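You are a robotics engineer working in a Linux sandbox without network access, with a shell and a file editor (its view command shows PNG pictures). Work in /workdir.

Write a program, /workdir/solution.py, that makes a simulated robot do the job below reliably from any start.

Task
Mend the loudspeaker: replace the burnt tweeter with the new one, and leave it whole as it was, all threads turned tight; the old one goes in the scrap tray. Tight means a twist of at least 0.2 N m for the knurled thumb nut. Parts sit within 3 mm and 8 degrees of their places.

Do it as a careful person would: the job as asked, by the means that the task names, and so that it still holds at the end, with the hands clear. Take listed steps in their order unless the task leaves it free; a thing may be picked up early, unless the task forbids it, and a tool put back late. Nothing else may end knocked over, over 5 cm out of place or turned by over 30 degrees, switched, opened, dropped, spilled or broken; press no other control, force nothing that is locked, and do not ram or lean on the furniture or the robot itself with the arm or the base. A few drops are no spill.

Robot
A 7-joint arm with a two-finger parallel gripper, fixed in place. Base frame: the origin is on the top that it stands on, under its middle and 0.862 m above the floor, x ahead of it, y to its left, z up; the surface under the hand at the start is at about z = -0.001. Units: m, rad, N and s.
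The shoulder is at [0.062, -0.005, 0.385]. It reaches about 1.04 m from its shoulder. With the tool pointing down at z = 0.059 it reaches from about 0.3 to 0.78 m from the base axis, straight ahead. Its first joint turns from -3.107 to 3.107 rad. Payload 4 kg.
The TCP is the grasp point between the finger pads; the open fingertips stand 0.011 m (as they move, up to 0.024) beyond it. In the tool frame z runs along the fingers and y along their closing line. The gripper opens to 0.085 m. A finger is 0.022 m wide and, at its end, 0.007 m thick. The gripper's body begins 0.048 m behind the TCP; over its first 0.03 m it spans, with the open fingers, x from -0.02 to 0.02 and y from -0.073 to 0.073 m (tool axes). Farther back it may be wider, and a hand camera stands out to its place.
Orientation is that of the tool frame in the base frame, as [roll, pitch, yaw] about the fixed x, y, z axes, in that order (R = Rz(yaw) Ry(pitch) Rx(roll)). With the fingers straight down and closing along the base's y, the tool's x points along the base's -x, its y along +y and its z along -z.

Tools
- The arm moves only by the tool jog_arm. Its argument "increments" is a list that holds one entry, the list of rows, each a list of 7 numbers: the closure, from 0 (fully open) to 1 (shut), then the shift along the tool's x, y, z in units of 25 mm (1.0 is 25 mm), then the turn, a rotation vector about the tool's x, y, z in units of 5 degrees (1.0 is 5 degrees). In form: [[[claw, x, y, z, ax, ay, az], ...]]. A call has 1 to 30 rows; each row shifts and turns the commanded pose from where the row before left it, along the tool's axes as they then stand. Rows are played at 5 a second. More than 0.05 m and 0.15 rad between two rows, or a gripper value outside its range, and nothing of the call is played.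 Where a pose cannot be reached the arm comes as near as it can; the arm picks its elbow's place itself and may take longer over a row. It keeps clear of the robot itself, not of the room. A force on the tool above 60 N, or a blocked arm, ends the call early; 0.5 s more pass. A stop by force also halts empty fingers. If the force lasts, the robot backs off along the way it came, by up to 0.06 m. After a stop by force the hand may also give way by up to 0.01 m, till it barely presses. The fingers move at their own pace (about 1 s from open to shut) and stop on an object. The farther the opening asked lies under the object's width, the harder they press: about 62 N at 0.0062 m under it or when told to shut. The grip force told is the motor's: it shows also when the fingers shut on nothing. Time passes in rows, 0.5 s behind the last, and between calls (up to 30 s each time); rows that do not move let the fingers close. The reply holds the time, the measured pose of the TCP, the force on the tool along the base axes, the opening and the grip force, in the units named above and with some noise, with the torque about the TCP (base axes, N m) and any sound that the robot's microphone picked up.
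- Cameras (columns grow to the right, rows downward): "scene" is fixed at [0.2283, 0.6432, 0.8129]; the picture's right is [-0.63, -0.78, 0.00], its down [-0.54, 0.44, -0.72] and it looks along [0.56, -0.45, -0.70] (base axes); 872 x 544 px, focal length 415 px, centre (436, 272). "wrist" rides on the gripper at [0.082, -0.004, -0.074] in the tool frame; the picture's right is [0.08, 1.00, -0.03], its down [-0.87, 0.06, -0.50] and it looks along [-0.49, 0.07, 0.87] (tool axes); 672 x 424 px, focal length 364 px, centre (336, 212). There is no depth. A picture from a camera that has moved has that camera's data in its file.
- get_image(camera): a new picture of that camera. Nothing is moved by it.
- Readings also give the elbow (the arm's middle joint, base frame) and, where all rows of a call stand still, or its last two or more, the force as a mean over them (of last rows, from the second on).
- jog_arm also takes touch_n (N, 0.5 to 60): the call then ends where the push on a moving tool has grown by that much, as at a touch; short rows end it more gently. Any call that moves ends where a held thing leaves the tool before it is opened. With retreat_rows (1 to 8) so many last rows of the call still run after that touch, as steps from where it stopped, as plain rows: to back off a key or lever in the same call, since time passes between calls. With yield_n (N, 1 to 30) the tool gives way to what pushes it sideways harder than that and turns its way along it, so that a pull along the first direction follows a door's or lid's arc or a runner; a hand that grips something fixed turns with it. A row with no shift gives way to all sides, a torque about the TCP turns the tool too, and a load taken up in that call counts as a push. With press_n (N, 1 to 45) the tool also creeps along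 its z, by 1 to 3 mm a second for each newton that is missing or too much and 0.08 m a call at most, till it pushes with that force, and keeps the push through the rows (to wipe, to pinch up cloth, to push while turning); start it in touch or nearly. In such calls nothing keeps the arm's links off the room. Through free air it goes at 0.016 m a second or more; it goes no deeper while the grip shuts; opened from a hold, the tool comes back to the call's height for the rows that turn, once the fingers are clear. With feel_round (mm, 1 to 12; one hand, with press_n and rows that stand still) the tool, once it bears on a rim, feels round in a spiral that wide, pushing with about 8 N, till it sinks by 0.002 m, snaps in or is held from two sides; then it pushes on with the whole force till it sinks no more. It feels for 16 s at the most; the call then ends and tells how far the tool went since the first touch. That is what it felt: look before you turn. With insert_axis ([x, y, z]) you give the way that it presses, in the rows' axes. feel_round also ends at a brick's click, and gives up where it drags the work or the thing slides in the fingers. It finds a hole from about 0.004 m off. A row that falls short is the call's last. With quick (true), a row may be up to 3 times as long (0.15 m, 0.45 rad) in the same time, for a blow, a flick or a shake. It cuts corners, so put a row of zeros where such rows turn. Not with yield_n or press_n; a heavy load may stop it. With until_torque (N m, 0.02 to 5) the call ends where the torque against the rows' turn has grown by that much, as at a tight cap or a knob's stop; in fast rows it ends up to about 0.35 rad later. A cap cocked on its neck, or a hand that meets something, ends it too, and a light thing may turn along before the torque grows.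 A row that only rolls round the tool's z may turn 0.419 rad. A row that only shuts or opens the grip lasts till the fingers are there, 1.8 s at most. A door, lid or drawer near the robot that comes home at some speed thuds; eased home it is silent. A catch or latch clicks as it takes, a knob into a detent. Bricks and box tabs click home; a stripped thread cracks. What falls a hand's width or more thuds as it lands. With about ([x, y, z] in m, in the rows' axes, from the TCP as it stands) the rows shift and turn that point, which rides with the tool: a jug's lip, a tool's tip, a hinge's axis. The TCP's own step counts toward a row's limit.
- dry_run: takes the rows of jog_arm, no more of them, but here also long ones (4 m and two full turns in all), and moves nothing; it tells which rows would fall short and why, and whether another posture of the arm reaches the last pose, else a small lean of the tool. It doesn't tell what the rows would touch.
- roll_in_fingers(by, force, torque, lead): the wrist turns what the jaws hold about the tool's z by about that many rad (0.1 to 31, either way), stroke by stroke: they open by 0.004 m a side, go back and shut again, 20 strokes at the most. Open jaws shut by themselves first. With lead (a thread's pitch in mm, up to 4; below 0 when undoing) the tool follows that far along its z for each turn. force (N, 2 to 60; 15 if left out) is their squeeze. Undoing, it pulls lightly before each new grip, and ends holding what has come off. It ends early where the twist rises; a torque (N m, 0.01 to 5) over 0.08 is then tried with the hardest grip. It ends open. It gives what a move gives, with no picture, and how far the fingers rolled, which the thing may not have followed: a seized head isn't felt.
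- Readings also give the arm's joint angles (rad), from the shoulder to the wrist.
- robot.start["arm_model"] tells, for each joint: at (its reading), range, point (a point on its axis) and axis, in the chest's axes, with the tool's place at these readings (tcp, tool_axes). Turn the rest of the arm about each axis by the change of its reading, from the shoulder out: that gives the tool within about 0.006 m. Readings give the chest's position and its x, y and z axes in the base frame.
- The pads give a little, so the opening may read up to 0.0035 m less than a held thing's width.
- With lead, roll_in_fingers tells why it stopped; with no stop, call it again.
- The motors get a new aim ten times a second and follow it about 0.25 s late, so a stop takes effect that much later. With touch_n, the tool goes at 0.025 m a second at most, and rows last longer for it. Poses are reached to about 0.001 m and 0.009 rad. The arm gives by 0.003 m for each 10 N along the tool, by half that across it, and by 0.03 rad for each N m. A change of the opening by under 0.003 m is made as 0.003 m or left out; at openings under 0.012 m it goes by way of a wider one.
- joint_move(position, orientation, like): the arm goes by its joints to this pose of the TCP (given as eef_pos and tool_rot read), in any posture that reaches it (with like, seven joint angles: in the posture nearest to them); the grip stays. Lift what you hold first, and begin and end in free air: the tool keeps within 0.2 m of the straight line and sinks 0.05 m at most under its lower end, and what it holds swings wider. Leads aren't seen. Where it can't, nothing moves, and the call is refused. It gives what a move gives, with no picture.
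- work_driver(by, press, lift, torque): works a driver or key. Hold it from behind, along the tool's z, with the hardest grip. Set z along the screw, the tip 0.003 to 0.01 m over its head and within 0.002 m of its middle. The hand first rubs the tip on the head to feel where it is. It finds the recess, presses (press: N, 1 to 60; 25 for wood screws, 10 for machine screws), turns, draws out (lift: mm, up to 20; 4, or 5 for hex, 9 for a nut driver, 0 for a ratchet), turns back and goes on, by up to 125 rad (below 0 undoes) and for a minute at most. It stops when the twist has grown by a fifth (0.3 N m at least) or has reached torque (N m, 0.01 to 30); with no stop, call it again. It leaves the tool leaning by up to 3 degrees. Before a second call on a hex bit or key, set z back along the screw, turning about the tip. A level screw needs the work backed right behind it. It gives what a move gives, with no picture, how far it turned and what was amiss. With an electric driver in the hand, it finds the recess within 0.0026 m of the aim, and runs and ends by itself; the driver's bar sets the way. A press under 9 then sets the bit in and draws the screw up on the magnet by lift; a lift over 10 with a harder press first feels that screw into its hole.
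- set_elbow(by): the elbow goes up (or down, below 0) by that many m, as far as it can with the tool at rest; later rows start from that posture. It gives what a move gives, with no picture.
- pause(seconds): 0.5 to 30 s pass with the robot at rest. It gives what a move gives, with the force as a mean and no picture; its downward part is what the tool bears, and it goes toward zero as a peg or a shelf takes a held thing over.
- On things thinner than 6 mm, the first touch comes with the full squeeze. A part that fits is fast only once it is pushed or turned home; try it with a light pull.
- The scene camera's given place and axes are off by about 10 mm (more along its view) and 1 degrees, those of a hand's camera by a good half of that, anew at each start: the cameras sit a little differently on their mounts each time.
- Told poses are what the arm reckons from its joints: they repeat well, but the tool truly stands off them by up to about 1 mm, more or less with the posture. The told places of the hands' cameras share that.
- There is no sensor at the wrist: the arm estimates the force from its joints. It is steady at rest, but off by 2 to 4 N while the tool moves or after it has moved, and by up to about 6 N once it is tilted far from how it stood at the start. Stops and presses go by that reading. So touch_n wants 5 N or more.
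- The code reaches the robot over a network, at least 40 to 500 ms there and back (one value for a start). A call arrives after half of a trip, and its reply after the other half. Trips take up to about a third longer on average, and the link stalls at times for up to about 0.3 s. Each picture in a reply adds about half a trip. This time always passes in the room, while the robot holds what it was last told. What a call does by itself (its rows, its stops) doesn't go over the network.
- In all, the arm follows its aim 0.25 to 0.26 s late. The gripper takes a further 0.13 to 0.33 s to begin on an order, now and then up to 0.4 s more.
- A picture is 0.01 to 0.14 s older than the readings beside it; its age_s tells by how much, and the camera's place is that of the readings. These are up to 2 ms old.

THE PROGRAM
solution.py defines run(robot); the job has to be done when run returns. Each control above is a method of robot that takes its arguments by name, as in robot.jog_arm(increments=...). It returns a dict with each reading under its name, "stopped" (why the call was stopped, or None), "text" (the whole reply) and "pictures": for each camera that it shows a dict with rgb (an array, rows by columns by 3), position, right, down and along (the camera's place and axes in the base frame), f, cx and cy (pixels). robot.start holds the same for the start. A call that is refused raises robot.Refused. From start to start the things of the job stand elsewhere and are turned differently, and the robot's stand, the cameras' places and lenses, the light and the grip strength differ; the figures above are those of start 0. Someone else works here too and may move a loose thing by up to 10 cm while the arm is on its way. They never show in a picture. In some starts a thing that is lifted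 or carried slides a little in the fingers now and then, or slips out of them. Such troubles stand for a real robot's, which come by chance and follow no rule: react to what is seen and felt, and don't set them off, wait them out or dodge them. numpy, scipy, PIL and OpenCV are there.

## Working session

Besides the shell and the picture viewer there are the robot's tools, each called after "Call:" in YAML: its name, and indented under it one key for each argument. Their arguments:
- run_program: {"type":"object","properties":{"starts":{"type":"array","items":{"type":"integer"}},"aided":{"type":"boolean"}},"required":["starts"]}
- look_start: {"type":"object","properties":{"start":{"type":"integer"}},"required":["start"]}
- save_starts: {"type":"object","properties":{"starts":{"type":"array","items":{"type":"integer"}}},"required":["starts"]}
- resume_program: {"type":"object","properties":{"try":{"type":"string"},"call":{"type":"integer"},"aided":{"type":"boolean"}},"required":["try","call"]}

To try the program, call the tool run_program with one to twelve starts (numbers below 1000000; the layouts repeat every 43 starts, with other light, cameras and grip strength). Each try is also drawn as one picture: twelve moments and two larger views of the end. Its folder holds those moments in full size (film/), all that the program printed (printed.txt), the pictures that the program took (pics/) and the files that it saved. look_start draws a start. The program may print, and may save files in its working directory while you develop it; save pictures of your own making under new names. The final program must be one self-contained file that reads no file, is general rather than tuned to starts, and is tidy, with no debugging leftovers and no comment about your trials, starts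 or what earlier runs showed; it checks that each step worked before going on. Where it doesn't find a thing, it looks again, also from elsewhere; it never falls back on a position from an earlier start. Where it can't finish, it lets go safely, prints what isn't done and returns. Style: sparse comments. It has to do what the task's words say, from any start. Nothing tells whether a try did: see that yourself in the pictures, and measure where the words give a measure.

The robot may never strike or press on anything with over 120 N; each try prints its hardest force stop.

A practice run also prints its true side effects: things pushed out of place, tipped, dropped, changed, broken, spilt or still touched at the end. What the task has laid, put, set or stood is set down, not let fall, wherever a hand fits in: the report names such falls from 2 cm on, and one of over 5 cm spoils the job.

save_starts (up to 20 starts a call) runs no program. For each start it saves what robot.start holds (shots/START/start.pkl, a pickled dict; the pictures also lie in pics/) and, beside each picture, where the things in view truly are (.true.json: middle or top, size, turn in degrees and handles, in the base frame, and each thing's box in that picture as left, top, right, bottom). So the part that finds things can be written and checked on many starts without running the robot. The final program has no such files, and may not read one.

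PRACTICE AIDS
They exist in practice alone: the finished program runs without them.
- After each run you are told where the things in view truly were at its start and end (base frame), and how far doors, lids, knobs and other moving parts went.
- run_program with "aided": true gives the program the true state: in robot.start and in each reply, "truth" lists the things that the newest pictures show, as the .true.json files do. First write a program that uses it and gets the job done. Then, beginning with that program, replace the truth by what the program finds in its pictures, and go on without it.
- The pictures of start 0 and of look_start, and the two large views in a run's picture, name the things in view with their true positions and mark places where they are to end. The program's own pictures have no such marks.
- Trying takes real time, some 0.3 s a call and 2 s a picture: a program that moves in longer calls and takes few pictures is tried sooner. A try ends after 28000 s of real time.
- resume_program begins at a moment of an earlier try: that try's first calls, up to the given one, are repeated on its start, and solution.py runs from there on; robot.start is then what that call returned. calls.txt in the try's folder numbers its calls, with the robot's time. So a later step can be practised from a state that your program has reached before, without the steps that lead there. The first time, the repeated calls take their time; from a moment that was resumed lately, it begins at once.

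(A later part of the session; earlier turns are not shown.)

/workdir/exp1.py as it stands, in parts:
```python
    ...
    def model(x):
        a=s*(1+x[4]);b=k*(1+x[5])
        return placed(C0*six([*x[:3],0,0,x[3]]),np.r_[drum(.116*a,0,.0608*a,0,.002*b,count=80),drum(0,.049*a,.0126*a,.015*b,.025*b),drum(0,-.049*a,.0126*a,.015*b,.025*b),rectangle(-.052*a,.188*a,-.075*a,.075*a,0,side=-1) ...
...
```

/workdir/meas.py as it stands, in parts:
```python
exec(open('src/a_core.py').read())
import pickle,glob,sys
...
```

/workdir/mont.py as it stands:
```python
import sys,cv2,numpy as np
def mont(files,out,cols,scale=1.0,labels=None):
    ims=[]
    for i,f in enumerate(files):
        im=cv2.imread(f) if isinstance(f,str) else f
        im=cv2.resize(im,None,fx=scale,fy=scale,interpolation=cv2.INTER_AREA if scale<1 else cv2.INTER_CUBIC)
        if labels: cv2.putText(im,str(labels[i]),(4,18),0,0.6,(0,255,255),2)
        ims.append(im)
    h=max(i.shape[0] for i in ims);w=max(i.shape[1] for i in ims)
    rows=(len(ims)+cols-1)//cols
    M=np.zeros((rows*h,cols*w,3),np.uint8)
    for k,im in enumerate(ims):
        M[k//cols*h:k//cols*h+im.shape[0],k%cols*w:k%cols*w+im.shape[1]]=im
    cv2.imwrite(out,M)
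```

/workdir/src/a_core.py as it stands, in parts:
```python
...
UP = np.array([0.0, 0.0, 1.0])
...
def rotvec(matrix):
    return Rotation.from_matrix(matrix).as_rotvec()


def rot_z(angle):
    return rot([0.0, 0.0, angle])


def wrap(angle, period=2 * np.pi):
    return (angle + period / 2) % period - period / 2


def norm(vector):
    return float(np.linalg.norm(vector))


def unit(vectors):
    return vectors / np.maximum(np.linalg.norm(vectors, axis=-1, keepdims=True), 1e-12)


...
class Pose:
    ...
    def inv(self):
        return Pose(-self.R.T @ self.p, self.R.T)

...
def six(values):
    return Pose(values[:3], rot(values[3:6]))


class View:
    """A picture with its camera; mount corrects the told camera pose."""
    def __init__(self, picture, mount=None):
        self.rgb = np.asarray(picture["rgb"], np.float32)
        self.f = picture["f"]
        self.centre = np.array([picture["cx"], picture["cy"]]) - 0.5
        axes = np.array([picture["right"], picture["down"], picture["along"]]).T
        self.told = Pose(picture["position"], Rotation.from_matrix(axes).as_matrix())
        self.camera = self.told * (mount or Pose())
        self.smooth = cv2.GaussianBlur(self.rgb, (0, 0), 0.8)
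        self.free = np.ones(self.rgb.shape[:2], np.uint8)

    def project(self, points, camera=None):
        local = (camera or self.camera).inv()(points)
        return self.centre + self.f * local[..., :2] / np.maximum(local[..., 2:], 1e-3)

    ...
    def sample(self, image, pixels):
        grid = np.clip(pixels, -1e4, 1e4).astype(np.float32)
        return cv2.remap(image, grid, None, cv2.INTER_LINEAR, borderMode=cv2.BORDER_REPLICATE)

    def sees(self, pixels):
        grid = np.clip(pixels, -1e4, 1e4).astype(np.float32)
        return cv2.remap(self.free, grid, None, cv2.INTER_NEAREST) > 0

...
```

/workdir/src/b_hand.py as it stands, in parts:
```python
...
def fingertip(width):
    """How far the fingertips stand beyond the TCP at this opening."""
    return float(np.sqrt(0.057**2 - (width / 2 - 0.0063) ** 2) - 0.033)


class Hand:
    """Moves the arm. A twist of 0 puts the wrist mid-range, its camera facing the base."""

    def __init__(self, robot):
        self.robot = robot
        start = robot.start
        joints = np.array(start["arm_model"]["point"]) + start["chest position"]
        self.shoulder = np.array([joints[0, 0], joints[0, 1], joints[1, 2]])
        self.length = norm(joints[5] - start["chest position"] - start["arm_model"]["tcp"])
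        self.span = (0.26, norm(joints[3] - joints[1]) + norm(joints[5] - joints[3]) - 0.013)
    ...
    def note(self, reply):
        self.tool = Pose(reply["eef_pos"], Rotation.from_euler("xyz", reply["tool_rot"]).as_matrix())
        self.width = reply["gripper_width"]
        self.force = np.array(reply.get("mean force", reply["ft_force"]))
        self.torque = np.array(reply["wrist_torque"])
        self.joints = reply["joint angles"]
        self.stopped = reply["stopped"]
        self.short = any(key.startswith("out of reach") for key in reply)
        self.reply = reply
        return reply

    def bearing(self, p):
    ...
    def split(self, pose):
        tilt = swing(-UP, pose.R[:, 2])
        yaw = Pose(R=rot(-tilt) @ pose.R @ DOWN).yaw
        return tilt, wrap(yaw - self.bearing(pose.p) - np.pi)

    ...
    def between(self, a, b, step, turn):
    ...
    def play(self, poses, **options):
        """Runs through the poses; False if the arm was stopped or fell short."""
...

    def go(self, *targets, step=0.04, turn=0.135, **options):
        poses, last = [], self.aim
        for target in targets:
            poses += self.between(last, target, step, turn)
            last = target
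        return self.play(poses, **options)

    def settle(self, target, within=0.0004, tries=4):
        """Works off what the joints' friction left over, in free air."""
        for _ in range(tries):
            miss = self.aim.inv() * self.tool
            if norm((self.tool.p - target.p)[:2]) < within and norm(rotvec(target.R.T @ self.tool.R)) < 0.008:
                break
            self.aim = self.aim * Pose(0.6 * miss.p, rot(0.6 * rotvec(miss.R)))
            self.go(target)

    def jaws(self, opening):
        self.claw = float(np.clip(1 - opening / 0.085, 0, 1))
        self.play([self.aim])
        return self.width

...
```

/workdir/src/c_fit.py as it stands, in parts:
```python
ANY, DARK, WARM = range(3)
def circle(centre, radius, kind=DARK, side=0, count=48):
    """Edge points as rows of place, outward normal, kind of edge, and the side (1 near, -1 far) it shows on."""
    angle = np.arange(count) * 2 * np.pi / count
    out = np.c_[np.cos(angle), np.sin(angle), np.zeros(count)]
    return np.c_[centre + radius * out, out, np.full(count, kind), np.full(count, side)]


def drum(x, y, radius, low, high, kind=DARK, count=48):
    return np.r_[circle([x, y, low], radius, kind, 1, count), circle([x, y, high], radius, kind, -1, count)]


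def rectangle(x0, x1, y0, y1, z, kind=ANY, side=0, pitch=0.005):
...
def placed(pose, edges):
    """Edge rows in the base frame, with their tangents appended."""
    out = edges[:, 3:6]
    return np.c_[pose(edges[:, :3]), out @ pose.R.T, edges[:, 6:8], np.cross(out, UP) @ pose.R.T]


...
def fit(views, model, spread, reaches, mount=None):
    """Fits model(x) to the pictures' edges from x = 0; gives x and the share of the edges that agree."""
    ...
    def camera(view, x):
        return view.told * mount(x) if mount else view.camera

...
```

View /workdir/view/a.png

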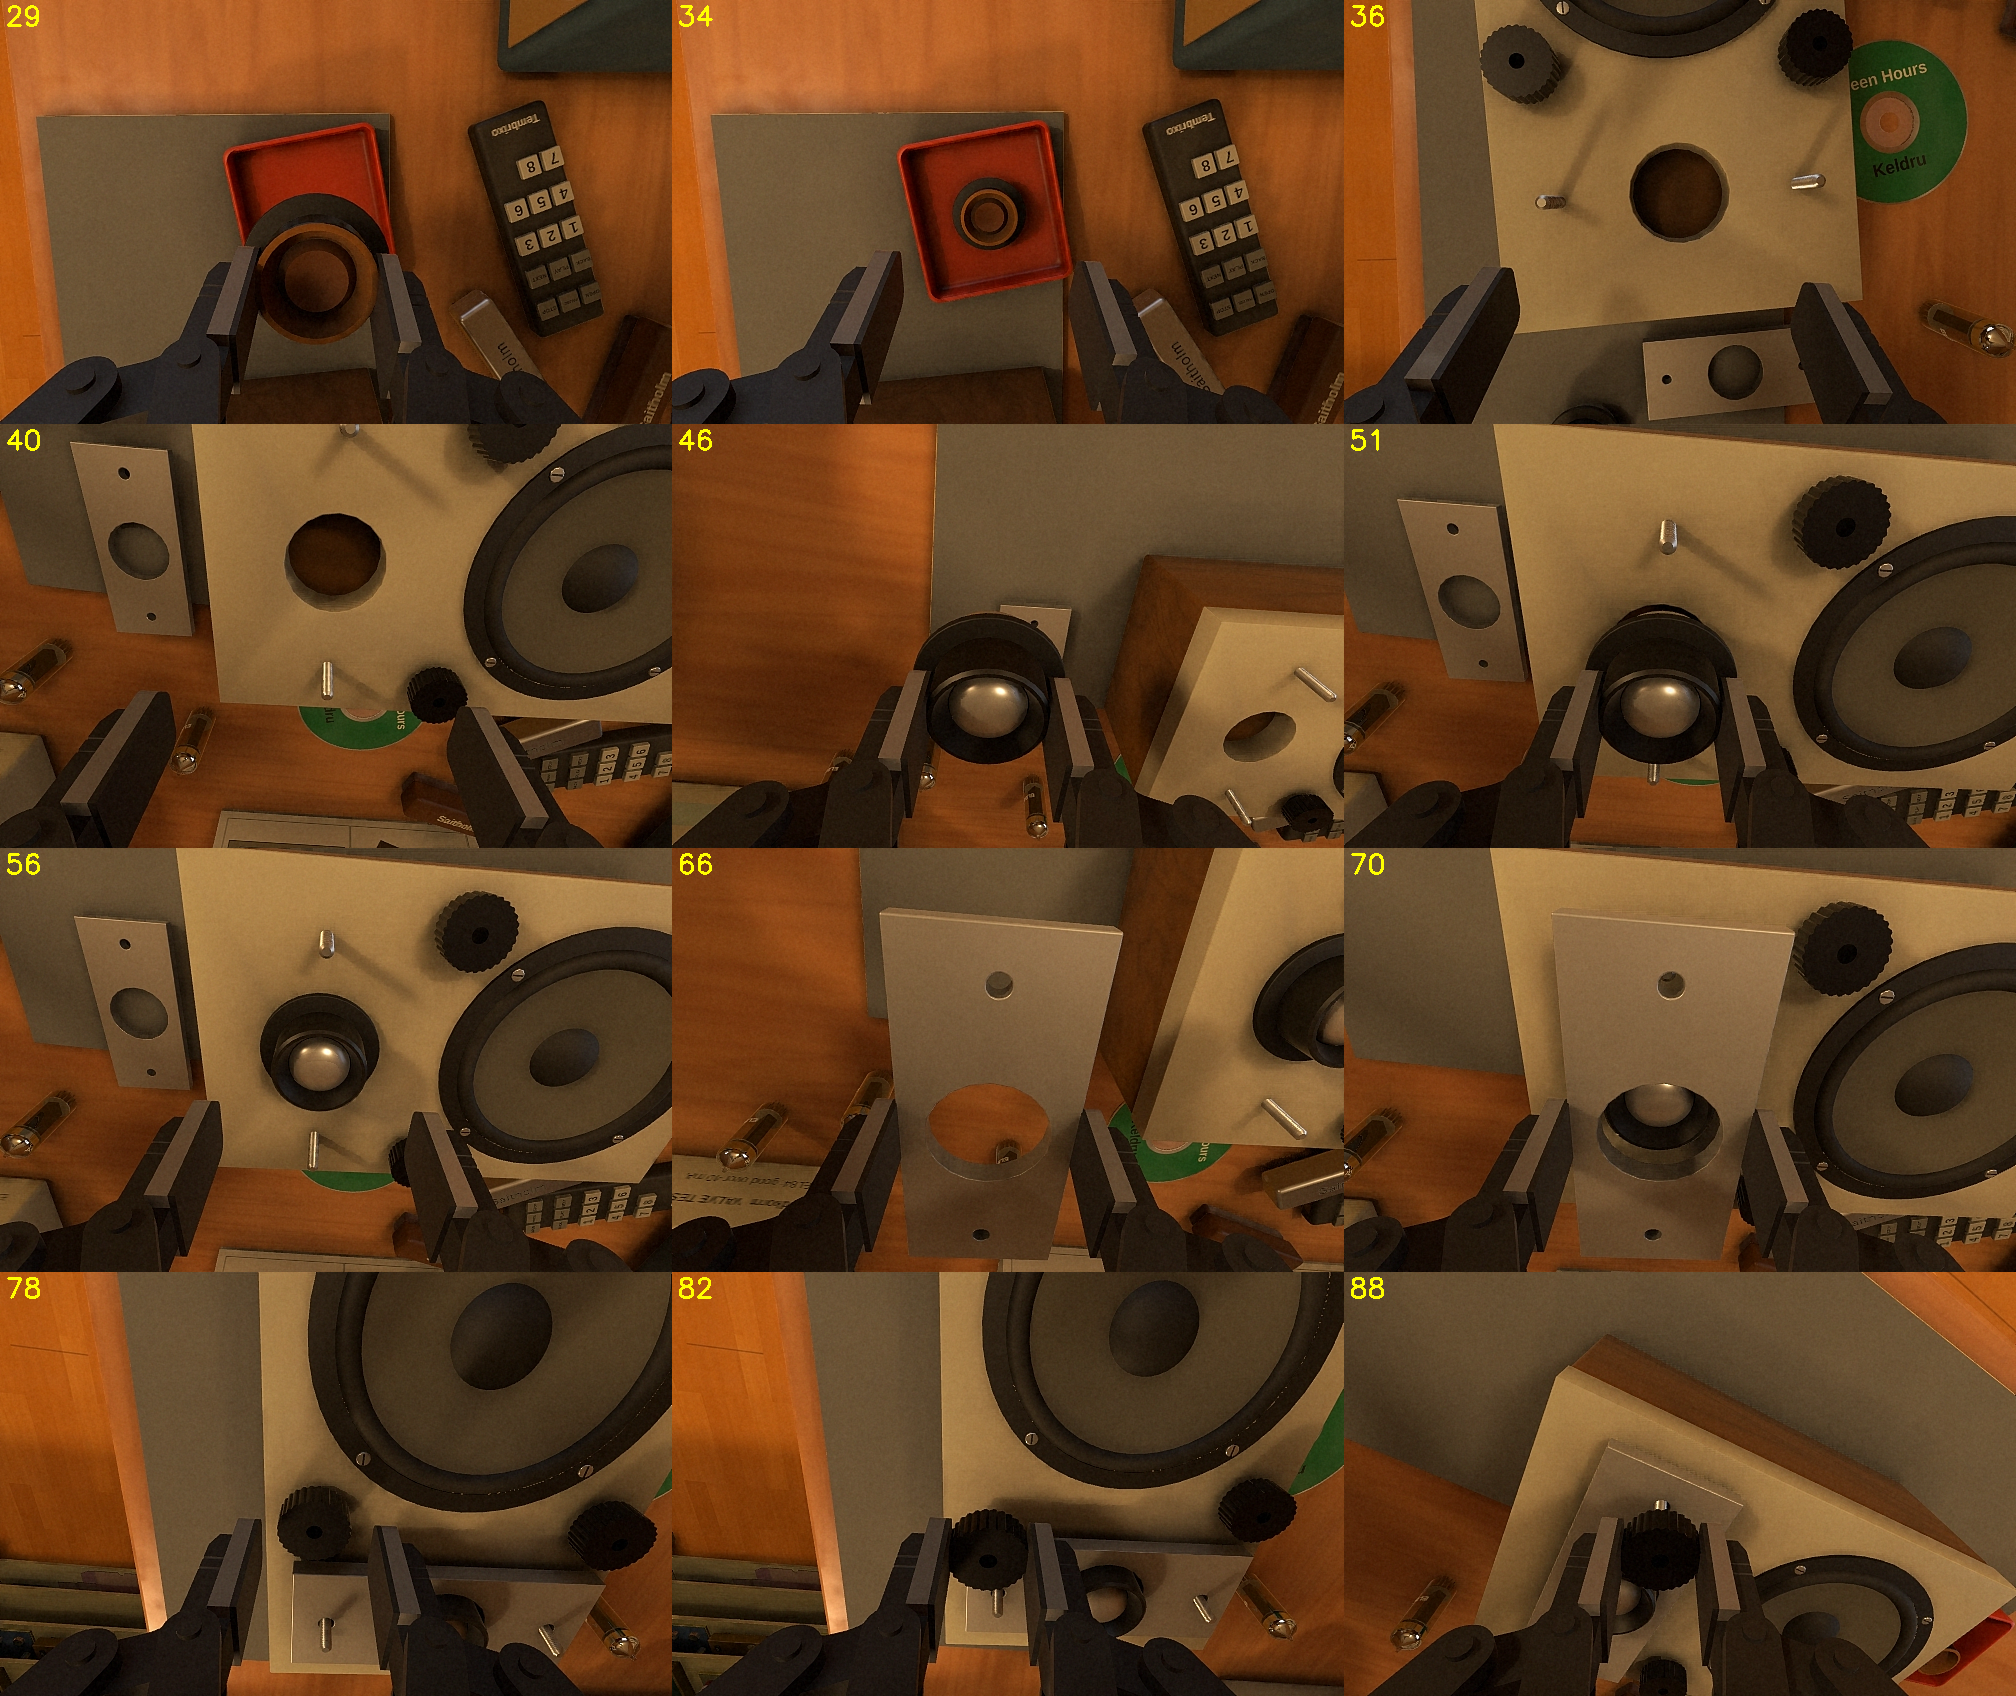

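```bash
cd /workdir && cat > lab.py <<'EOF'
import pickle,json,glob,sys
for f in sorted(glob.glob('/workdir/src/*.py')): exec(open(f).read())
np.set_printoptions(precision=4,suppress=True,linewidth=200)
from mont import mont
def load(p): return pickle.load(open(p,'rb'))
def toolof(st): return Pose(st['eef_pos'],Rotation.from_euler('xyz',st['tool_rot']).as_matrix())
def crop(v,c,half,edges=None,zoom=5,gamma=.55):
    u=v.project(np.array(c));x0,y0=int(u[0]-half),int(u[1]-half)
    im=(255*(v.rgb/255)**gamma).astype(np.uint8)[...,::-1]
    M=np.array([[zoom,0,-x0*zoom],[0,zoom,-y0*zoom]],float)
    im=cv2.warpAffine(im,M,(int(2*half*zoom),)*2,flags=cv2.INTER_CUBIC)
    if edges is not None:
        ok=edges[:,7]*np.sum((v.camera.p-edges[:,:3])*edges[:,3:6],1)>=0
        for p in v.project(edges[ok,:3]): cv2.circle(im,(int(round((p[0]-x0)*zoom)),int(round((p[1]-y0)*zoom))),1,(0,255,0),-1)
    return im
EOF
python3 - <<'EOF'
from lab import *
x=np.array([ 0.0007,0.0006,0.0006,-0.0037,-0.0028,0.0084,0.0032,0.0023,0.0031,-0.0073,-0.0087,0.0055])
mount=six(x[6:]);s=.241/.24*(1+x[4]);k=.134/.133;zb=.008
C=Pose([.528,-.003,zb+.11*k],rot_z(np.radians(8)))*six([*x[:3],0,0,x[3]])
V=lambda n:View(load(f'runs/009_start0/p{n:03d}.pkl')['pictures']['wrist'],mount)
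# seat hole
for n in (36,38,40):
    r=fit([V(n)],lambda x:placed(C*Pose([*x[:2],0]),circle([0,0,0],.02+x[2],ANY)),[.003,.003,.003],(8,5,3,2));print('hole',r)
# bracket holes
B=Pose([.405,-.056,.016],C.R)
m=lambda x:placed(B*six([*x[:3],0,0,x[3]]),np.r_[rectangle(-.028,.028,-.064,.064,0),circle([0,0,0],.021+x[4],ANY),circle([0,.049,0],.004+x[5],ANY,count=12),circle([0,-.049,0],.004+x[5],ANY,count=12)])
r=fit([V(36),V(40),V(56)],m,[.003,.003,.003,.03,.003,.002],(8,5,3,2));print('br',r)
ims=[crop(V(40),B.p,100,m(r[0]),3)]
N=Pose([.5715,.0605,C.p[2]])
e=placed(N,np.r_[drum(0,0,.013,0,.014)])
ims+=[crop(V(n),N([0,0,.007]),60,e) for n in (36,51,78)]
T=Pose([.356,.046,.008+.014])
e=placed(T,np.r_[drum(0,0,.026,0,.004),circle([0,0,.022],.0187),circle([0,0,-.014],.018)])
v=View(load('runs/008_start0/'+sorted(f.split('/')[-1] for f in glob.glob('runs/008_start0/p*.pkl'))[-4])['pictures']['wrist'],mount)
ims+=[crop(v,T.p,100,e,3)]
e=placed(C,np.r_[drum(0,0,.026,0,.004),circle([0,0,.022],.0187)])
ims+=[crop(V(56),C.p,100,e,3)]
mont(ims,'view/a.png',3)
EOF
```

```text
hole (array([-0.0003, -0.0001,  0.0005]), np.float64(1.0))
hole (array([-0.0004,  0.0003,  0.0005]), np.float64(1.0))
hole (array([-0.0004,  0.0007,  0.0004]), np.float64(1.0))
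br (array([ 0.0006,  0.0021,  0.001 , -0.0065, -0.0014, -0.0009]), np.float64(0.9428571428571428))
```

View /workdir/view/a.png

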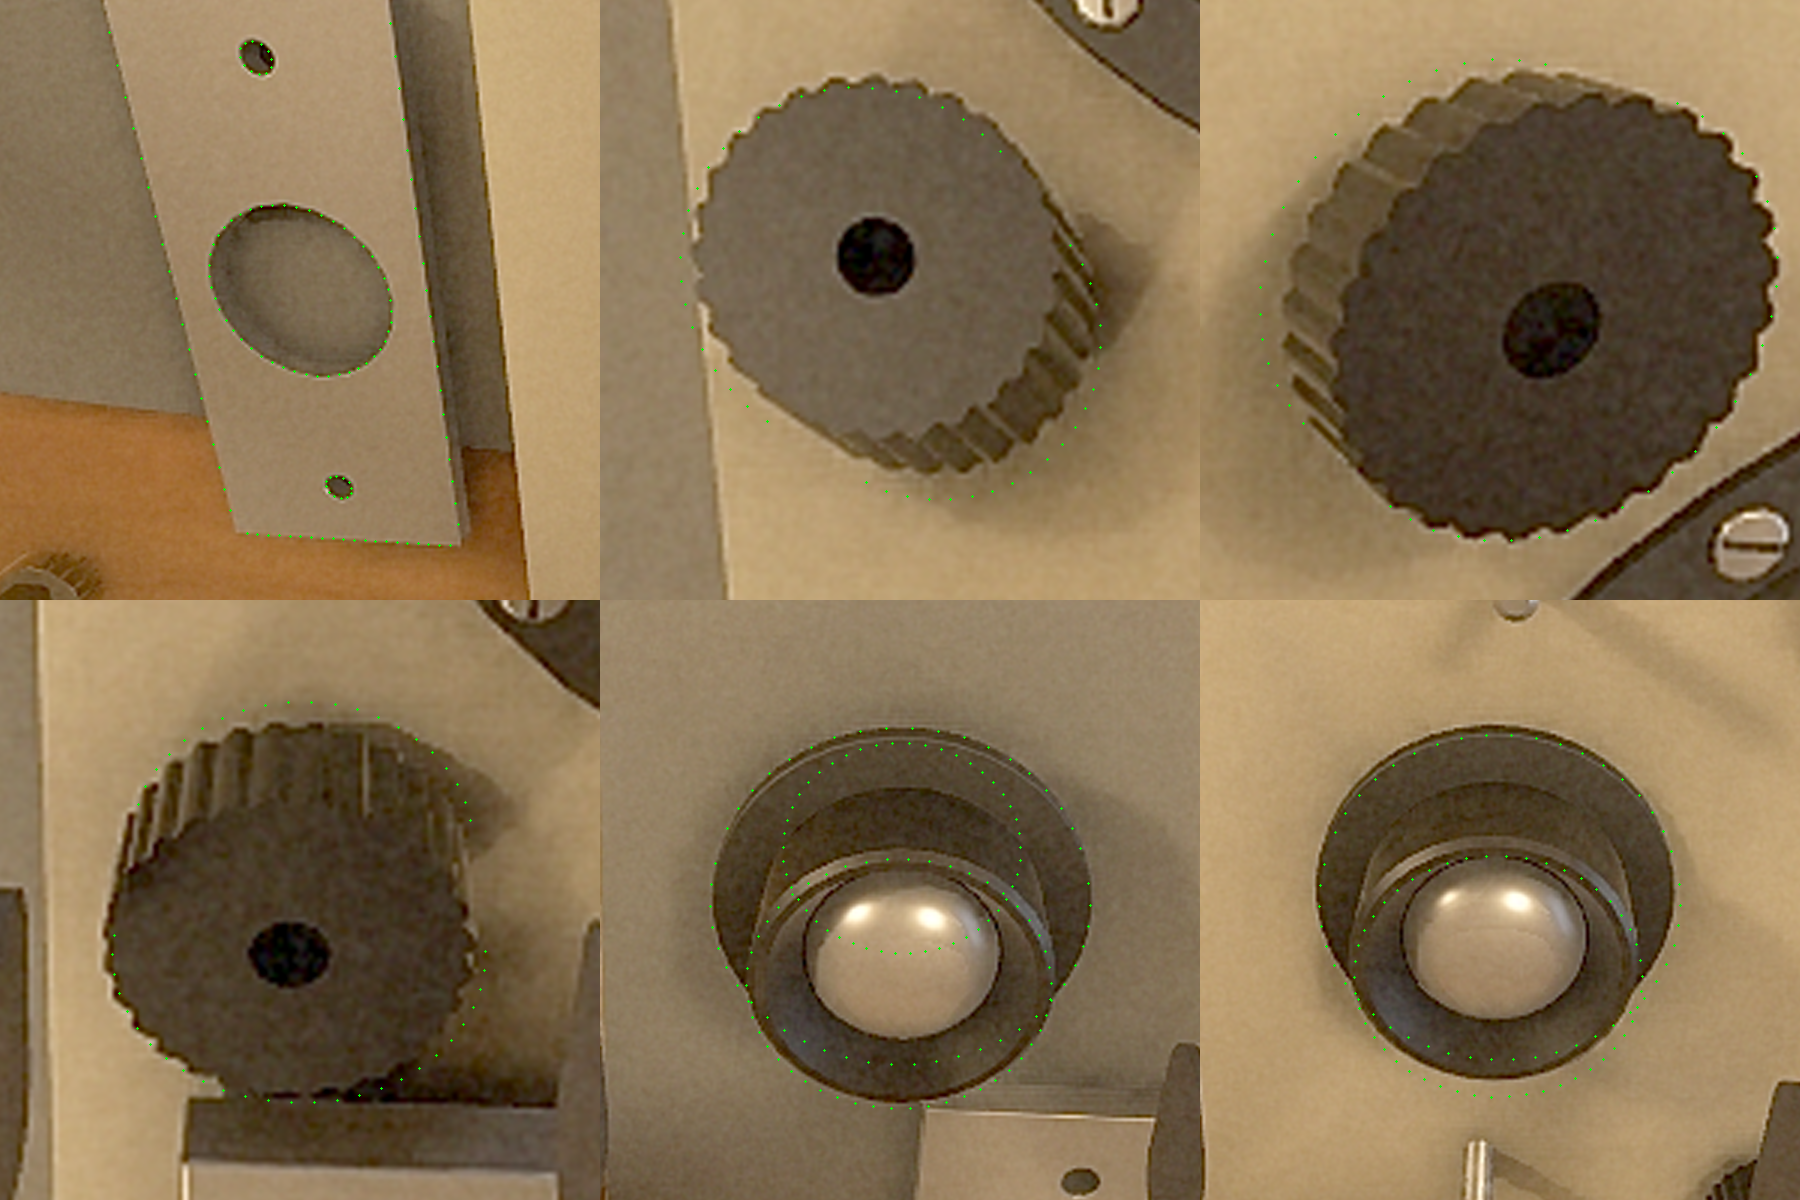

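```bash
cd /workdir && cat > src/c_fit.py <<'EOF'


# An outline has a row per point: place, outward normal, kind of edge, and the side it shows on.
ANY, DARK, WARM = range(3)
FAR, BOTH, NEAR = -1, 0, 1


def circle(centre, radius, kind=DARK, side=BOTH, count=40):
    angle = np.arange(count) * 2 * np.pi / count
    out = np.c_[np.cos(angle), np.sin(angle), np.zeros(count)]
    return np.c_[centre + radius * out, out, np.full(count, kind), np.full(count, side)]


def drum(x, y, radius, low, high, count=40):
    return np.r_[circle([x, y, low], radius, DARK, NEAR, count), circle([x, y, high], radius, DARK, FAR, count)]


def rectangle(x0, x1, y0, y1, z, side=BOTH, count=20):
    corners = np.array([[x0, y0, z], [x1, y0, z], [x1, y1, z], [x0, y1, z]])
    rows = []
    for a, b in zip(corners, np.roll(corners, -1, 0)):
        places = a + (b - a) * np.linspace(0.05, 0.95, count)[:, None]
        rows.append(np.c_[places, np.tile([*np.cross(unit(b - a), UP), ANY, side], (count, 1))])
    return np.concatenate(rows)


def placed(pose, scale, outline):
    """An outline in the base frame, with its tangents appended."""
    out = outline[:, 3:6]
    return np.c_[pose(outline[:, :3] * scale), out @ pose.R.T, outline[:, 6:], np.cross(out, UP) @ pose.R.T]


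def lattice(centre, radius, step):
    span = np.arange(-np.ceil(radius / step), np.ceil(radius / step) + 1) * step
    x, y = np.meshgrid(span, span)
    return centre + np.stack([x, y, np.zeros_like(x)], -1)


def match(view, edges, shifts):
    """How well the picture's gradients line up with the edges at each shift, from 0 to 1."""
    camera = view.camera
    points, out, tangent = ((edges[:, i : i + 3] @ camera.R).astype(np.float32) for i in (0, 3, 8))
    origins = camera.inv()(shifts.reshape(-1, 1, 3)).astype(np.float32)
    scores = []
    for first in range(0, len(origins), 2000):
        local = origins[first : first + 2000] + points
        flat = local[..., :2] / np.maximum(local[..., 2:], 1e-3)
        along = unit(tangent[:, :2] - flat * tangent[:, 2:])
        pixels = flat * np.float32(view.f) + view.centre.astype(np.float32)
        slope = view.sample(view.slope, pixels)
        across = slope[..., 0] * along[..., 1] - slope[..., 1] * along[..., 0]
        merit = np.where(edges[:, 6] == DARK, np.maximum(across, 0), np.abs(across)) ** 2
        shown = edges[:, 7] * np.einsum("nmk,mk->nm", local, out) <= 0
        seen = shown & view.sees(pixels)
        scores.append((merit * seen).sum(1) / np.maximum(seen.sum(1), 0.6 * shown.sum(1) + 1))
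    return np.concatenate(scores).reshape(shifts.shape[:-1])


def peaks(view, edges, centre, radius, step, count):
    """The best-matching places around the centre, as pairs of score and place."""
    places = lattice(centre, radius, step)
    scores = match(view, edges, places)
    scores[scores < ndimage.maximum_filter(scores, 7)] = 0
    order = np.argsort(-scores, None)[:count]
    return list(zip(scores.ravel()[order], places.reshape(-1, 3)[order]))


def find_edges(view, camera, edges, reach):
    """The picture's edges across the model's: their indices, pixels and normals, and how many were sought."""
    points, out, kind, side, tangent = edges[:, :3], edges[:, 3:6], edges[:, 6:7], edges[:, 7], edges[:, 8:]
    pixels = view.project(points, camera)
    normal = unit(view.project(points + 1e-4 * tangent, camera) - pixels) @ [[0, -1], [1, 0]]
    normal *= np.sign(np.sum(normal * (view.project(points + 1e-4 * out, camera) - pixels), 1))[:, None]
    along = np.arange(-reach - 1, reach + 1.01, 0.5)
    grid = pixels[:, None] + along[None, :, None] * normal[:, None]
    profile = view.sample(view.tone, grid)
    change, along = profile[:, 2:] - profile[:, :-2], along[1:-1]
    strength = np.select(
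        [kind == DARK, kind == WARM],
        [change.mean(2), change[..., 2] - change[..., 0]],
        np.linalg.norm(change, axis=2) / np.sqrt(3),
    )
    best = 1 + np.argmax((strength * np.exp(-0.5 * (along / reach) ** 2))[:, 1:-1], 1)
    before, peak, after = (strength[np.arange(len(best)), best + shift] for shift in (-1, 0, 1))
    offset = along[best] + 0.5 * np.clip(0.5 * (before - after) / np.minimum(before - 2 * peak + after, -1e-6), -1, 1)
    sought = (side * np.sum((camera.p - points) * out, 1) >= 0) & view.sees(grid).all(1)
    found = sought & (peak > 2.5)
    return np.flatnonzero(found), (pixels + offset[:, None] * normal)[found], normal[found], int(sought.sum())


def fit(views, model, spread, reaches, mount=None):
    """Fits model(x) to the pictures' edges from x = 0; gives x and the share of the edges that agree."""
    spread = np.array(spread, float)
    x = np.zeros(len(spread))

    def camera(view, x):
        return view.told * mount(x) if mount else view.camera

    def misses(x, found):
        points = model(x)[:, :3]
        parts = [
            np.sum((view.project(points[index], camera(view, x)) - pixels) * normal, 1)
            for view, (index, pixels, normal, _) in zip(views, found)
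        ]
        return np.concatenate(parts + [x / spread])

    for reach in reaches:
        edges = model(x)
        found = [find_edges(view, camera(view, x), edges, reach) for view in views]
        x = least_squares(
            misses, x, args=(found,), loss="cauchy", f_scale=max(0.5, reach / 6), x_scale=spread, max_nfev=8
        ).x
    found = [find_edges(view, camera(view, x), model(x), 4) for view in views]
    agree = np.sum(np.abs(misses(x, found)[: -len(x)]) < 1.2)
    return x, agree / max(sum(entry[3] for entry in found), 20)
EOF
python3 - <<'EOF'
s=open('src/a_core.py').read()
s=s.replace('''        self.smooth = cv2.GaussianBlur(self.rgb, (0, 0), 0.8)
''','''        self.tone = 22 * np.sqrt(cv2.GaussianBlur(self.rgb, (0, 0), 0.8) + 4)
        self.grey = cv2.GaussianBlur(self.tone.mean(2), (0, 0), self.f / 250)
        slope = np.stack(np.gradient(self.grey)[::-1], -1)
        self.slope = slope / np.sqrt(np.sum(slope**2, -1, keepdims=True) + 2)
''')
open('src/a_core.py','w').write(s)
EOF
cat > src/d_shapes.py <<'EOF'


# Proportions in mm. The cabinet's origin is the tweeter's seat on the baffle, with x toward the woofer.
STUD = 49
WOOFER = 116
BAFFLE = np.r_[drum(WOOFER, 0, 60.8, 0, 2, 80), rectangle(-52, 188, -75, 75, 0, FAR)]
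SPEAKER = np.r_[BAFFLE, drum(0, STUD, 12.6, 15, 25), drum(0, -STUD, 12.6, 15, 25), circle([0, 0, 20.4], 18.7, WARM)]
SKETCH = np.r_[
    circle([WOOFER, 0, 1], 60.8, count=24),
    rectangle(-52, 188, -75, 75, 0, count=8),
    circle([0, STUD, 20], 13, count=8),
    circle([0, -STUD, 20], 13, count=8),
    circle([0, 0, 16], 19, count=10),
]


def spot_cabinets(view, centre, radius, sizes, count):
    """Likely cabinets around the centre, the best first, as score, pose and size."""
    step = 2.5 * norm(view.camera.p - centre) / view.f
    step = max(step, radius / 120)
    woofers = []
    for size in sizes:
        ring = placed(Pose(), size, circle([0, 0, 0], 60.8, count=24))
        woofers += [(*peak, size) for peak in peaks(view, ring, centre, radius, step, count)]
    found = []
    for _, place, size in sorted(woofers, key=lambda woofer: -woofer[0])[:count]:
        options = []
        for yaw in np.arange(0, 2 * np.pi, 0.035):
            pose = Pose(place, rot_z(yaw)) * Pose([-WOOFER * size, 0, 0])
            options.append((match(view, placed(pose, size, SKETCH), lattice(0, step / 2, step / 2)).max(), pose, size))
        found.append(max(options, key=lambda option: option[0]))
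    return sorted(found, key=lambda option: -option[0])
EOF
cat > t1.py <<'EOF'
from lab import *
import time
def truecab(T):
    c=[t for t in T if 'cabinet' in t['name'] and 'book' in t['name']][0];s=c['size'][0]/.24;k=c['size'][2]/.133
    R=rot_z(np.radians(c['yaw']+180));p=np.array(c['centre'])-R@[.068*s,0,0];p[2]=c['foot_top_z'][0]+.11*k
    return Pose(p,R),s,k
if __name__=='__main__':
  for n in range(43):
    S=load(f'shots/{n}/start.pkl');T=json.load(open(glob.glob(f'shots/{n}/pics/*scene.true.json')[0]))
    T=T if isinstance(T,list) else T['things']
    C,s,k=truecab(T);t=time.time()
    F=spot_cabinets(View(S['pictures']['scene']),np.array([.2,0,.115]),.8,np.linspace(.88,1.14,4)/1000,24)
    good=[f for f in F if norm(f[1].p-C.p)<.06 and abs(wrap(f[1].yaw-C.yaw))<.3];bad=[f for f in F if norm(f[1].p-C.p)>.06]
    print(n,'%.2f %.2f'%(good[0][0] if good else 0,bad[0][0]),(good[0][1].p-C.p).round(3) if good else '','%.1fs'%(time.time()-t))
EOF
python3 t1.py
```

```text
0 0.90 0.61 [-0.009 -0.028 -0.004] 1.3s
1 0.72 0.59 [-0.019  0.007  0.003] 1.3s
2 0.88 0.60 [-0.012  0.013  0.016] 1.3s
3 0.82 0.63 [-0.021  0.017  0.009] 1.4s
4 0.87 0.56 [-0.027 -0.03   0.014] 1.3s
5 0.94 0.63 [ 0.003 -0.008  0.003] 1.4s
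6 0.86 0.59 [-0.005  0.008 -0.001] 1.4s
7 0.86 0.57 [0.006 0.037 0.011] 1.3s
8 0.94 0.56 [-0.041  0.018  0.011] 1.4s
9 0.82 0.59 [-0.011 -0.     0.005] 1.4s
10 0.96 0.52 [ 0.    -0.014 -0.004] 1.4s
11 0.90 0.59 [ 0.001  0.004 -0.001] 1.4s
12 0.87 0.51 [-0.016 -0.009  0.013] 1.3s
13 0.90 0.59 [0.013 0.011 0.008] 1.3s
14 0.93 0.60 [-0.017 -0.006  0.009] 1.3s
15 0.85 0.63 [-0.007  0.001  0.008] 1.3s
16 0.87 0.58 [-0.006 -0.007 -0.007] 1.4s
17 0.88 0.54 [-0.001 -0.006 -0.006] 1.4s
18 0.86 0.58 [-0.019  0.016  0.01 ] 1.3s
19 0.73 0.54 [-0.011  0.004  0.01 ] 1.4s
20 0.91 0.66 [-0.018 -0.016 -0.009] 1.3s
21 0.86 0.59 [ 0.006 -0.009  0.001] 1.3s
22 0.94 0.58 [0.006 0.017 0.014] 1.3s
23 0.98 0.57 [ 0.016 -0.002 -0.001] 1.3s
24 0.97 0.54 [-0.016  0.002  0.004] 1.4s
25 0.93 0.60 [-0.01   0.006 -0.   ] 1.3s
26 0.87 0.61 [0.022 0.    0.005] 1.3s
27 0.91 0.63 [-0.01   0.004 -0.001] 1.3s
28 0.88 0.46 [ 0.024  0.001 -0.001] 1.3s
29 0.86 0.59 [-0.007  0.008 -0.004] 1.3s
30 0.94 0.57 [-0.022  0.029  0.01 ] 1.3s
31 0.91 0.59 [ 0.005 -0.004 -0.008] 1.2s
32 0.90 0.57 [0.    0.008 0.002] 1.2s
33 0.90 0.64 [ 0.003 -0.021  0.004] 1.2s
34 0.96 0.57 [-0.014  0.014 -0.002] 1.2s
35 0.88 0.60 [-0.003  0.01   0.008] 1.2s
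36 0.82 0.55 [0.005 0.006 0.002] 1.1s
37 0.90 0.59 [-0.008 -0.002 -0.006] 1.2s
38 0.92 0.53 [-0.003  0.012  0.002] 1.2s
39 0.82 0.57 [ 0.002 -0.014  0.002] 1.2s
40 0.93 0.59 [-0.005 -0.007 -0.003] 1.1s
41 0.95 0.56 [-0.004  0.005  0.007] 1.2s
42 0.87 0.60 [-0.009 -0.005  0.   ] 1.2s
```

```bash
cd /workdir && python3 - <<'EOF'
s=open('src/b_hand.py').read()
a=s.index("    def settle(");b=s.index("    def jaws(")
s=s[:a]+s[b:]
s=s.replace('''    def go(self, *targets, step=0.04, turn=0.135, **options):
        poses, last = [], self.aim
        for target in targets:
            poses += self.between(last, target, step, turn)
            last = target
        return self.play(poses, **options)
''','''    def go(self, *targets, step=0.04, turn=0.135, **options):
        poses, last = [], self.aim
        for target in targets:
            poses += self.between(last, target, step, turn)
            last = target
        return self.play(poses, **options)

    def roll(self, angle, turn=0.41, **options):
        """Turns about the fingers' axis, clockwise for an angle over 0."""
        count = int(np.ceil(max(abs(angle) / turn, 1)))
        return self.play([self.aim * Pose(R=rot_z(angle * (i + 1) / count)) for i in range(count)], **options)
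''')
s=s.replace('''class Hand:
''','''def block(xs, ys, zs, count=2):
    return np.stack(np.meshgrid(*(np.linspace(*span, count) for span in (xs, ys, zs))), -1).reshape(-1, 3)


def fingers(width, count=2):
    """The fingers at this opening as convex pieces, in the tool frame."""
    gap, tip = width / 2, fingertip(width)
    root = block((-0.012, 0.012), (gap, gap + 0.02), (tip - 0.04, tip - 0.04), count)
    end = block((-0.011, 0.011), (gap, gap + 0.007), (tip, tip), count)
    link = block((-0.02, 0.02), (gap, min(gap + 0.035, 0.073)), (tip - 0.075, tip - 0.048), count)
    knuckle = block((-0.02, 0.02), (0.01, 0.073), (-0.08, -0.05), count)
    pieces = [np.r_[end, (root + end) / 2, root], np.r_[root, link, knuckle]]
    return [piece * [1, side, 1] for piece in pieces for side in (1, -1)]


def hand_points(width):
    camera = block((0.04, 0.11), (-0.045, 0.045), (-0.11, -0.06), 4)
    body = block((-0.06, 0.05), (-0.05, 0.05), (-0.2, -0.085), 4)
    return np.unique(np.concatenate([*fingers(width, 3), camera, body]), axis=0)


class Hand:
''')
s=s.replace("        self.reply = reply\n        return reply\n","")
open('src/b_hand.py','w').write(s)
EOF
cat >> src/d_shapes.py <<'EOF'


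def shifted(pose, x):
    """The pose moved by x[:3] and turned about the vertical by x[3]."""
    return Pose(pose.p + x[:3], rot_z(x[3]) @ pose.R)


class Part:
    """A thing with its measures in mm: half its plan, its corner radius, its bottom and its top."""

    def __init__(self, name, outline, half, corner, bottom, top, grip=None):
        self.name, self.outline = name, outline
        self.half, self.corner, self.bottom, self.top = np.array(half), corner, bottom, top
        self.round = corner == half[0]
        # Width between the pads, the fingertips' usual height, and the lowest they may go.
        self.width, self.tips, self.ledge = grip or (0, 0, 0)
        self.pose = None

    def hull(self, scale, pose=None):
        rim = circle(0, self.corner, count=16)[:, :3]
        inner = self.half - self.corner
        corners = block((-inner[0], inner[0]), (-inner[1], inner[1]), (self.bottom, self.top))
        return (pose or self.pose)((corners[:, None] + rim).reshape(-1, 3) * scale)

    def beside(self, points, scale):
        """The level distance of points from the thing's sides, below 0 inside."""
        over = np.abs(self.pose.inv()(points)[..., :2]) - (self.half - self.corner) * scale[0]
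        outside = np.linalg.norm(np.maximum(over, 0), axis=-1)
        return outside + np.minimum(over.max(-1), 0) - self.corner * scale[0]

    def distance(self, points, scale):
        return np.maximum(self.beside(points, scale), points[..., 2] - self.pose.p[2] - self.top * scale[2])


def thumb_nut():
    return Part("thumb nut", drum(0, 0, 12.6, 3.8, 13.6), (13, 13), 13, 0, 14, (26, 3.5, 1.5))


def tweeter(name):
    outline = np.r_[drum(0, 0, 26, 0, 4), circle([0, 0, 20.4], 18.7, ANY, FAR, 16)]
    return Part(name, outline, (26, 26), 26, -14, 22, (37.5, 7, 5))


def clamp_bracket():
    holes = [circle([0, y, 8], radius, ANY, BOTH, count) for y, radius, count in HOLES]
    return Part("bracket", np.r_[(rectangle(-28, 28, -64, 64, 8, count=12), *holes)], (28, 64), 0, 0, 8, (56, 1, 0.5))
EOF
sed -i 's/^WOOFER = 116$/WOOFER = 116\nHOLES = ((0, 19.6, 20), (STUD, 3.1, 6), (-STUD, 3.1, 6))/' src/d_shapes.py
cat > src/e_calib.py <<'EOF'


def calibrate(views, pose, size):
    """Finds the cabinet's pose and scale, and the error of the camera's mount, from views all round it."""
    scale = np.array([size, size, 0.001])
    corners = block((-40, 120), (-60, 60), (0, 0))[::2]
    seen = []
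    for view in views:
        _, place = peaks(view, placed(Pose(R=pose.R), scale, SKETCH), pose.p, 0.045, 0.0015, 1)[0]
        rough = Pose(place, pose.R)
        x, _ = fit([view], lambda x: placed(shifted(rough, x), scale, SPEAKER), [0.01, 0.01, 0.02, 0.1], (12, 8, 5, 3))
        seen.append(view.project(shifted(rough, x)(corners * scale)))

    def sized(x):
        return scale * (1 + x[[4, 4, 5]])

    def misses(x):
        points = shifted(pose, x)(corners * sized(x))
        return np.r_[np.ravel([view.project(points, view.told * six(x[6:])) for view in views] - np.array(seen)), x / spread]

    spread = np.array([0.02, 0.02, 0.02, 0.2, 0.1, 0.06, 0.01, 0.01, 0.01, 0.03, 0.03, 0.03])
    first = least_squares(misses, np.zeros(12), loss="soft_l1", f_scale=2, x_scale=spread).x
    x, agreement = fit(
        views,
        lambda x: placed(shifted(pose, first + x), sized(first + x), SPEAKER),
        spread,
        (10, 6, 4, 3, 2),
        lambda x: six((first + x)[6:]),
    )
    x += first
    return shifted(pose, x), sized(x), six(x[6:]), agreement
EOF
cat > t2.py <<'EOF'
from t1 import *
for n in (3,4,6,23,28,31):
    S=load(f'runs/007_start{n}/start.pkl');C,s,k=truecab(S['truth']);t=time.time()
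    D=[load(f'runs/007_start{n}/v{i}.pkl') for i in range(5)]
    V=[View(d['pictures']['wrist']) for d in D]
    F=spot_cabinets(V[0],C([.116,0,0])*[1,1,0]+[.02,.02,.112],.15,np.linspace(.8,1.22,10)/1000,4)
    P,sc,m,q=calibrate(V,F[0][1],F[0][2])
    print(n,[round(float(f[0]),2) for f in F],(P.p-C.p)*1000,np.degrees(wrap(P.yaw-C.yaw)).round(1),sc[1:]*1000-[s,k],q.round(2),'%.1f'%(time.time()-t))
EOF
python3 t2.py
```

```text
3 [0.94, 0.62, 0.59, 0.59] [-0.1922  0.2335 -0.4065] 0.4 [-0.0076 -0.0014] 0.94 1.1
4 [0.94, 0.75, 0.57, 0.52] [ 0.9444 -0.3697 -0.2035] -1.1 [-0.0031 -0.019 ] 0.96 1.0
6 [0.86, 0.8, 0.62, 0.49] [-0.1052  0.5541  0.6464] -0.8 [ 0.0029 -0.0219] 0.94 1.0
23 [0.87, 0.68, 0.61, 0.59] [ 1.8704 -1.0563 -1.2392] -1.5 [0.0024 0.0041] 0.91 0.9
28 [0.85, 0.68, 0.67, 0.53] [-0.2873 -0.0882 -0.2842] 0.2 [ 0.0023 -0.037 ] 0.94 0.9
31 [0.86, 0.63, 0.61, 0.6] [-0.3509 -0.0364  0.55  ] -0.3 [-0.0035  0.0003] 0.94 1.1
```

```bash
cd /workdir && cat >> t2.py <<'EOF'
    for extra in ((5,6),):
        D2=[load(f'runs/007_start{n}/v{i}.pkl') for i in extra]
        W=V+[View(d['pictures']['wrist']) for d in D2]
        for v in W: v.free[270:]=0
        x,q=fit(W,lambda x:placed(shifted(P,x),sc*(1+x[[4,4,5]]),SPEAKER),[.02,.02,.02,.2,.1,.06,.01,.01,.01,.03,.03,.03],(12,8,5,3,2),lambda x:m*six(x[6:]))
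        Q=shifted(P,x);print('    ',(Q.p-C.p)*1000,np.degrees(wrap(Q.yaw-C.yaw)).round(1),q.round(2),m.p*1000,np.degrees(rotvec(m.R)),x[6:9]*1000,np.degrees(x[9:]))
EOF
python3 t2.py
```

```text
3 [0.94, 0.62, 0.59, 0.59] [-0.1922  0.2335 -0.4065] 0.4 [-0.0076 -0.0014] 0.94 1.1
     [-0.1345  0.0387 -0.9022] 0.3 0.93 [-4.7402 -2.1257  7.5432] [-0.6868  0.0076 -0.0469] [-0.3932 -0.0918 -1.2497] [-0.0486  0.1007  0.0121]
4 [0.94, 0.75, 0.57, 0.52] [ 0.9444 -0.3697 -0.2035] -1.1 [-0.0031 -0.019 ] 0.96 1.0
     [ 0.929  -0.4115 -0.1685] -1.0 0.95 [ 6.3189 -2.5035 -1.0034] [ 0.3587 -0.1117  0.8052] [-0.0384  0.067  -0.1936] [ 0.0073  0.0231 -0.0637]
6 [0.86, 0.8, 0.62, 0.49] [-0.1052  0.5541  0.6464] -0.8 [ 0.0029 -0.0219] 0.94 1.1
     [-0.0844  0.5527  0.6421] -0.8 0.94 [-3.5857  0.2284 -2.9983] [0.0083 0.269  0.242 ] [-0.0007 -0.0424  0.0594] [-0.0094  0.0011  0.0083]
23 [0.87, 0.68, 0.61, 0.59] [ 1.8704 -1.0563 -1.2392] -1.5 [0.0024 0.0041] 0.91 1.0
     [ 1.8054 -1.0368 -1.2271] -1.3 0.92 [-2.883   0.7072 -9.6252] [-0.4102 -0.0376  1.011 ] [-0.0586 -0.2483  0.1602] [-0.0574  0.0517 -0.1616]
28 [0.85, 0.68, 0.67, 0.53] [-0.2873 -0.0882 -0.2842] 0.2 [ 0.0023 -0.037 ] 0.94 0.9
     [-0.3001 -0.1043 -0.3986] 0.3 0.93 [ 5.6697 -2.9084 -8.3579] [ 0.108   0.4393 -0.2632] [-0.1143 -0.1316  0.5035] [-0.0127  0.0592 -0.1166]
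31 [0.86, 0.63, 0.61, 0.6] [-0.3509 -0.0364  0.55  ] -0.3 [-0.0035  0.0003] 0.94 1.1
     [-0.3062  0.0221  0.6497] -0.3 0.95 [ 5.1144 -1.3925 -8.5601] [ 0.087  -0.3673 -0.4506] [ 0.111   0.0855 -0.5318] [-0.0053 -0.0346  0.0262]
```

```bash
cd /workdir && sed -i '/for extra in/,$d' t2.py && cat >> t2.py <<'EOF'
    for t in D[1]['truth']:
        if any(w in t['name'] for w in ('nut','burnt','books','brack')): print('      ',t['name'][:5],P.inv()(t['centre'])/sc,t['yaw'],np.degrees(P.yaw).round(1))
EOF
python3 t2.py
```

```text
3 [0.94, 0.62, 0.59, 0.59] [-0.1922  0.2335 -0.4065] 0.4 [-0.0076 -0.0014] 0.94 1.1
       books [ 68.2586  -0.5745 -43.1383] -80.0 100.4
       tweet [-0.2016 -0.5148  6.807 ] -80.0 100.4
       knurl [-0.432  49.3245 19.2933] -165.0 100.4
       knurl [  0.2121 -49.3502  18.2528] 93.0 100.4
       burnt [-0.2016 -0.5148  2.6449] -80.0 100.4
4 [0.94, 0.75, 0.57, 0.52] [ 0.9444 -0.3697 -0.2035] -1.1 [-0.0031 -0.019 ] 0.96 1.0
       books [ 67.1398   1.6506 -44.2047] 179.0 -2.1
       tweet [-1.02    0.3286  7.8746] 179.0 -2.1
       knurl [-1.6458 49.1881 18.0641] 179.0 -2.1
       knurl [ -0.3943 -48.5309  19.1962] 179.0 -2.1
       burnt [-1.02    0.3286  3.346 ] 179.0 -2.1
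6 [0.86, 0.8, 0.62, 0.49] [-0.1052  0.5541  0.6464] -0.8 [ 0.0029 -0.0219] 0.94 1.0
       books [ 68.0342   0.4452 -45.0506] 166.0 -14.8
       tweet [-0.0554 -0.195   7.3385] 166.0 -14.8
       knurl [-0.244  48.9012 18.0104] 166.0 -14.8
       knurl [  0.1332 -49.2913  18.0104] 166.0 -14.8
       burnt [-0.0554 -0.195   3.4578] 166.0 -14.8
23 [0.87, 0.68, 0.61, 0.59] [ 1.8704 -1.0563 -1.2392] -1.5 [0.0024 0.0041] 0.91 0.9
       books [ 67.6768  -0.2506 -42.5869] 66.0 -115.5
       tweet [-0.8831 -1.1443  8.2056] 66.0 -115.5
       knurl [-1.715  47.2798 20.1568] 123.0 -115.5
       knurl [  0.3615 -50.4326  19.1609] 66.0 -115.5
       burnt [-0.8831 -1.1443  4.2219] 66.0 -115.5
28 [0.85, 0.68, 0.67, 0.53] [-0.2873 -0.0882 -0.2842] 0.2 [ 0.0023 -0.037 ] 0.94 0.9
       books [ 67.6547  -0.0852 -44.7838] 60.0 -119.8
       tweet [-0.4517 -0.228   7.6069] 60.0 -119.8
       knurl [-0.3604 49.1294 19.2493] 60.0 -119.8
       knurl [ -0.543  -49.5854  19.2493] 60.0 -119.8
       burnt [-0.4517 -0.228   3.7261] 60.0 -119.8
31 [0.86, 0.63, 0.61, 0.6] [-0.3509 -0.0364  0.55  ] -0.3 [-0.0035  0.0003] 0.94 1.0
       books [ 68.2462   0.68   -44.0048] 100.0 -80.3
       tweet [-0.1439  0.9708  6.5608] 100.0 -80.3
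       knurl [-0.3996 49.4927 17.7976] 100.0 -80.3
       knurl [ -0.046  -48.4747  18.734 ] 81.0 -80.3
       burnt [-0.1439  0.9708  2.8152] 100.0 -80.3
```

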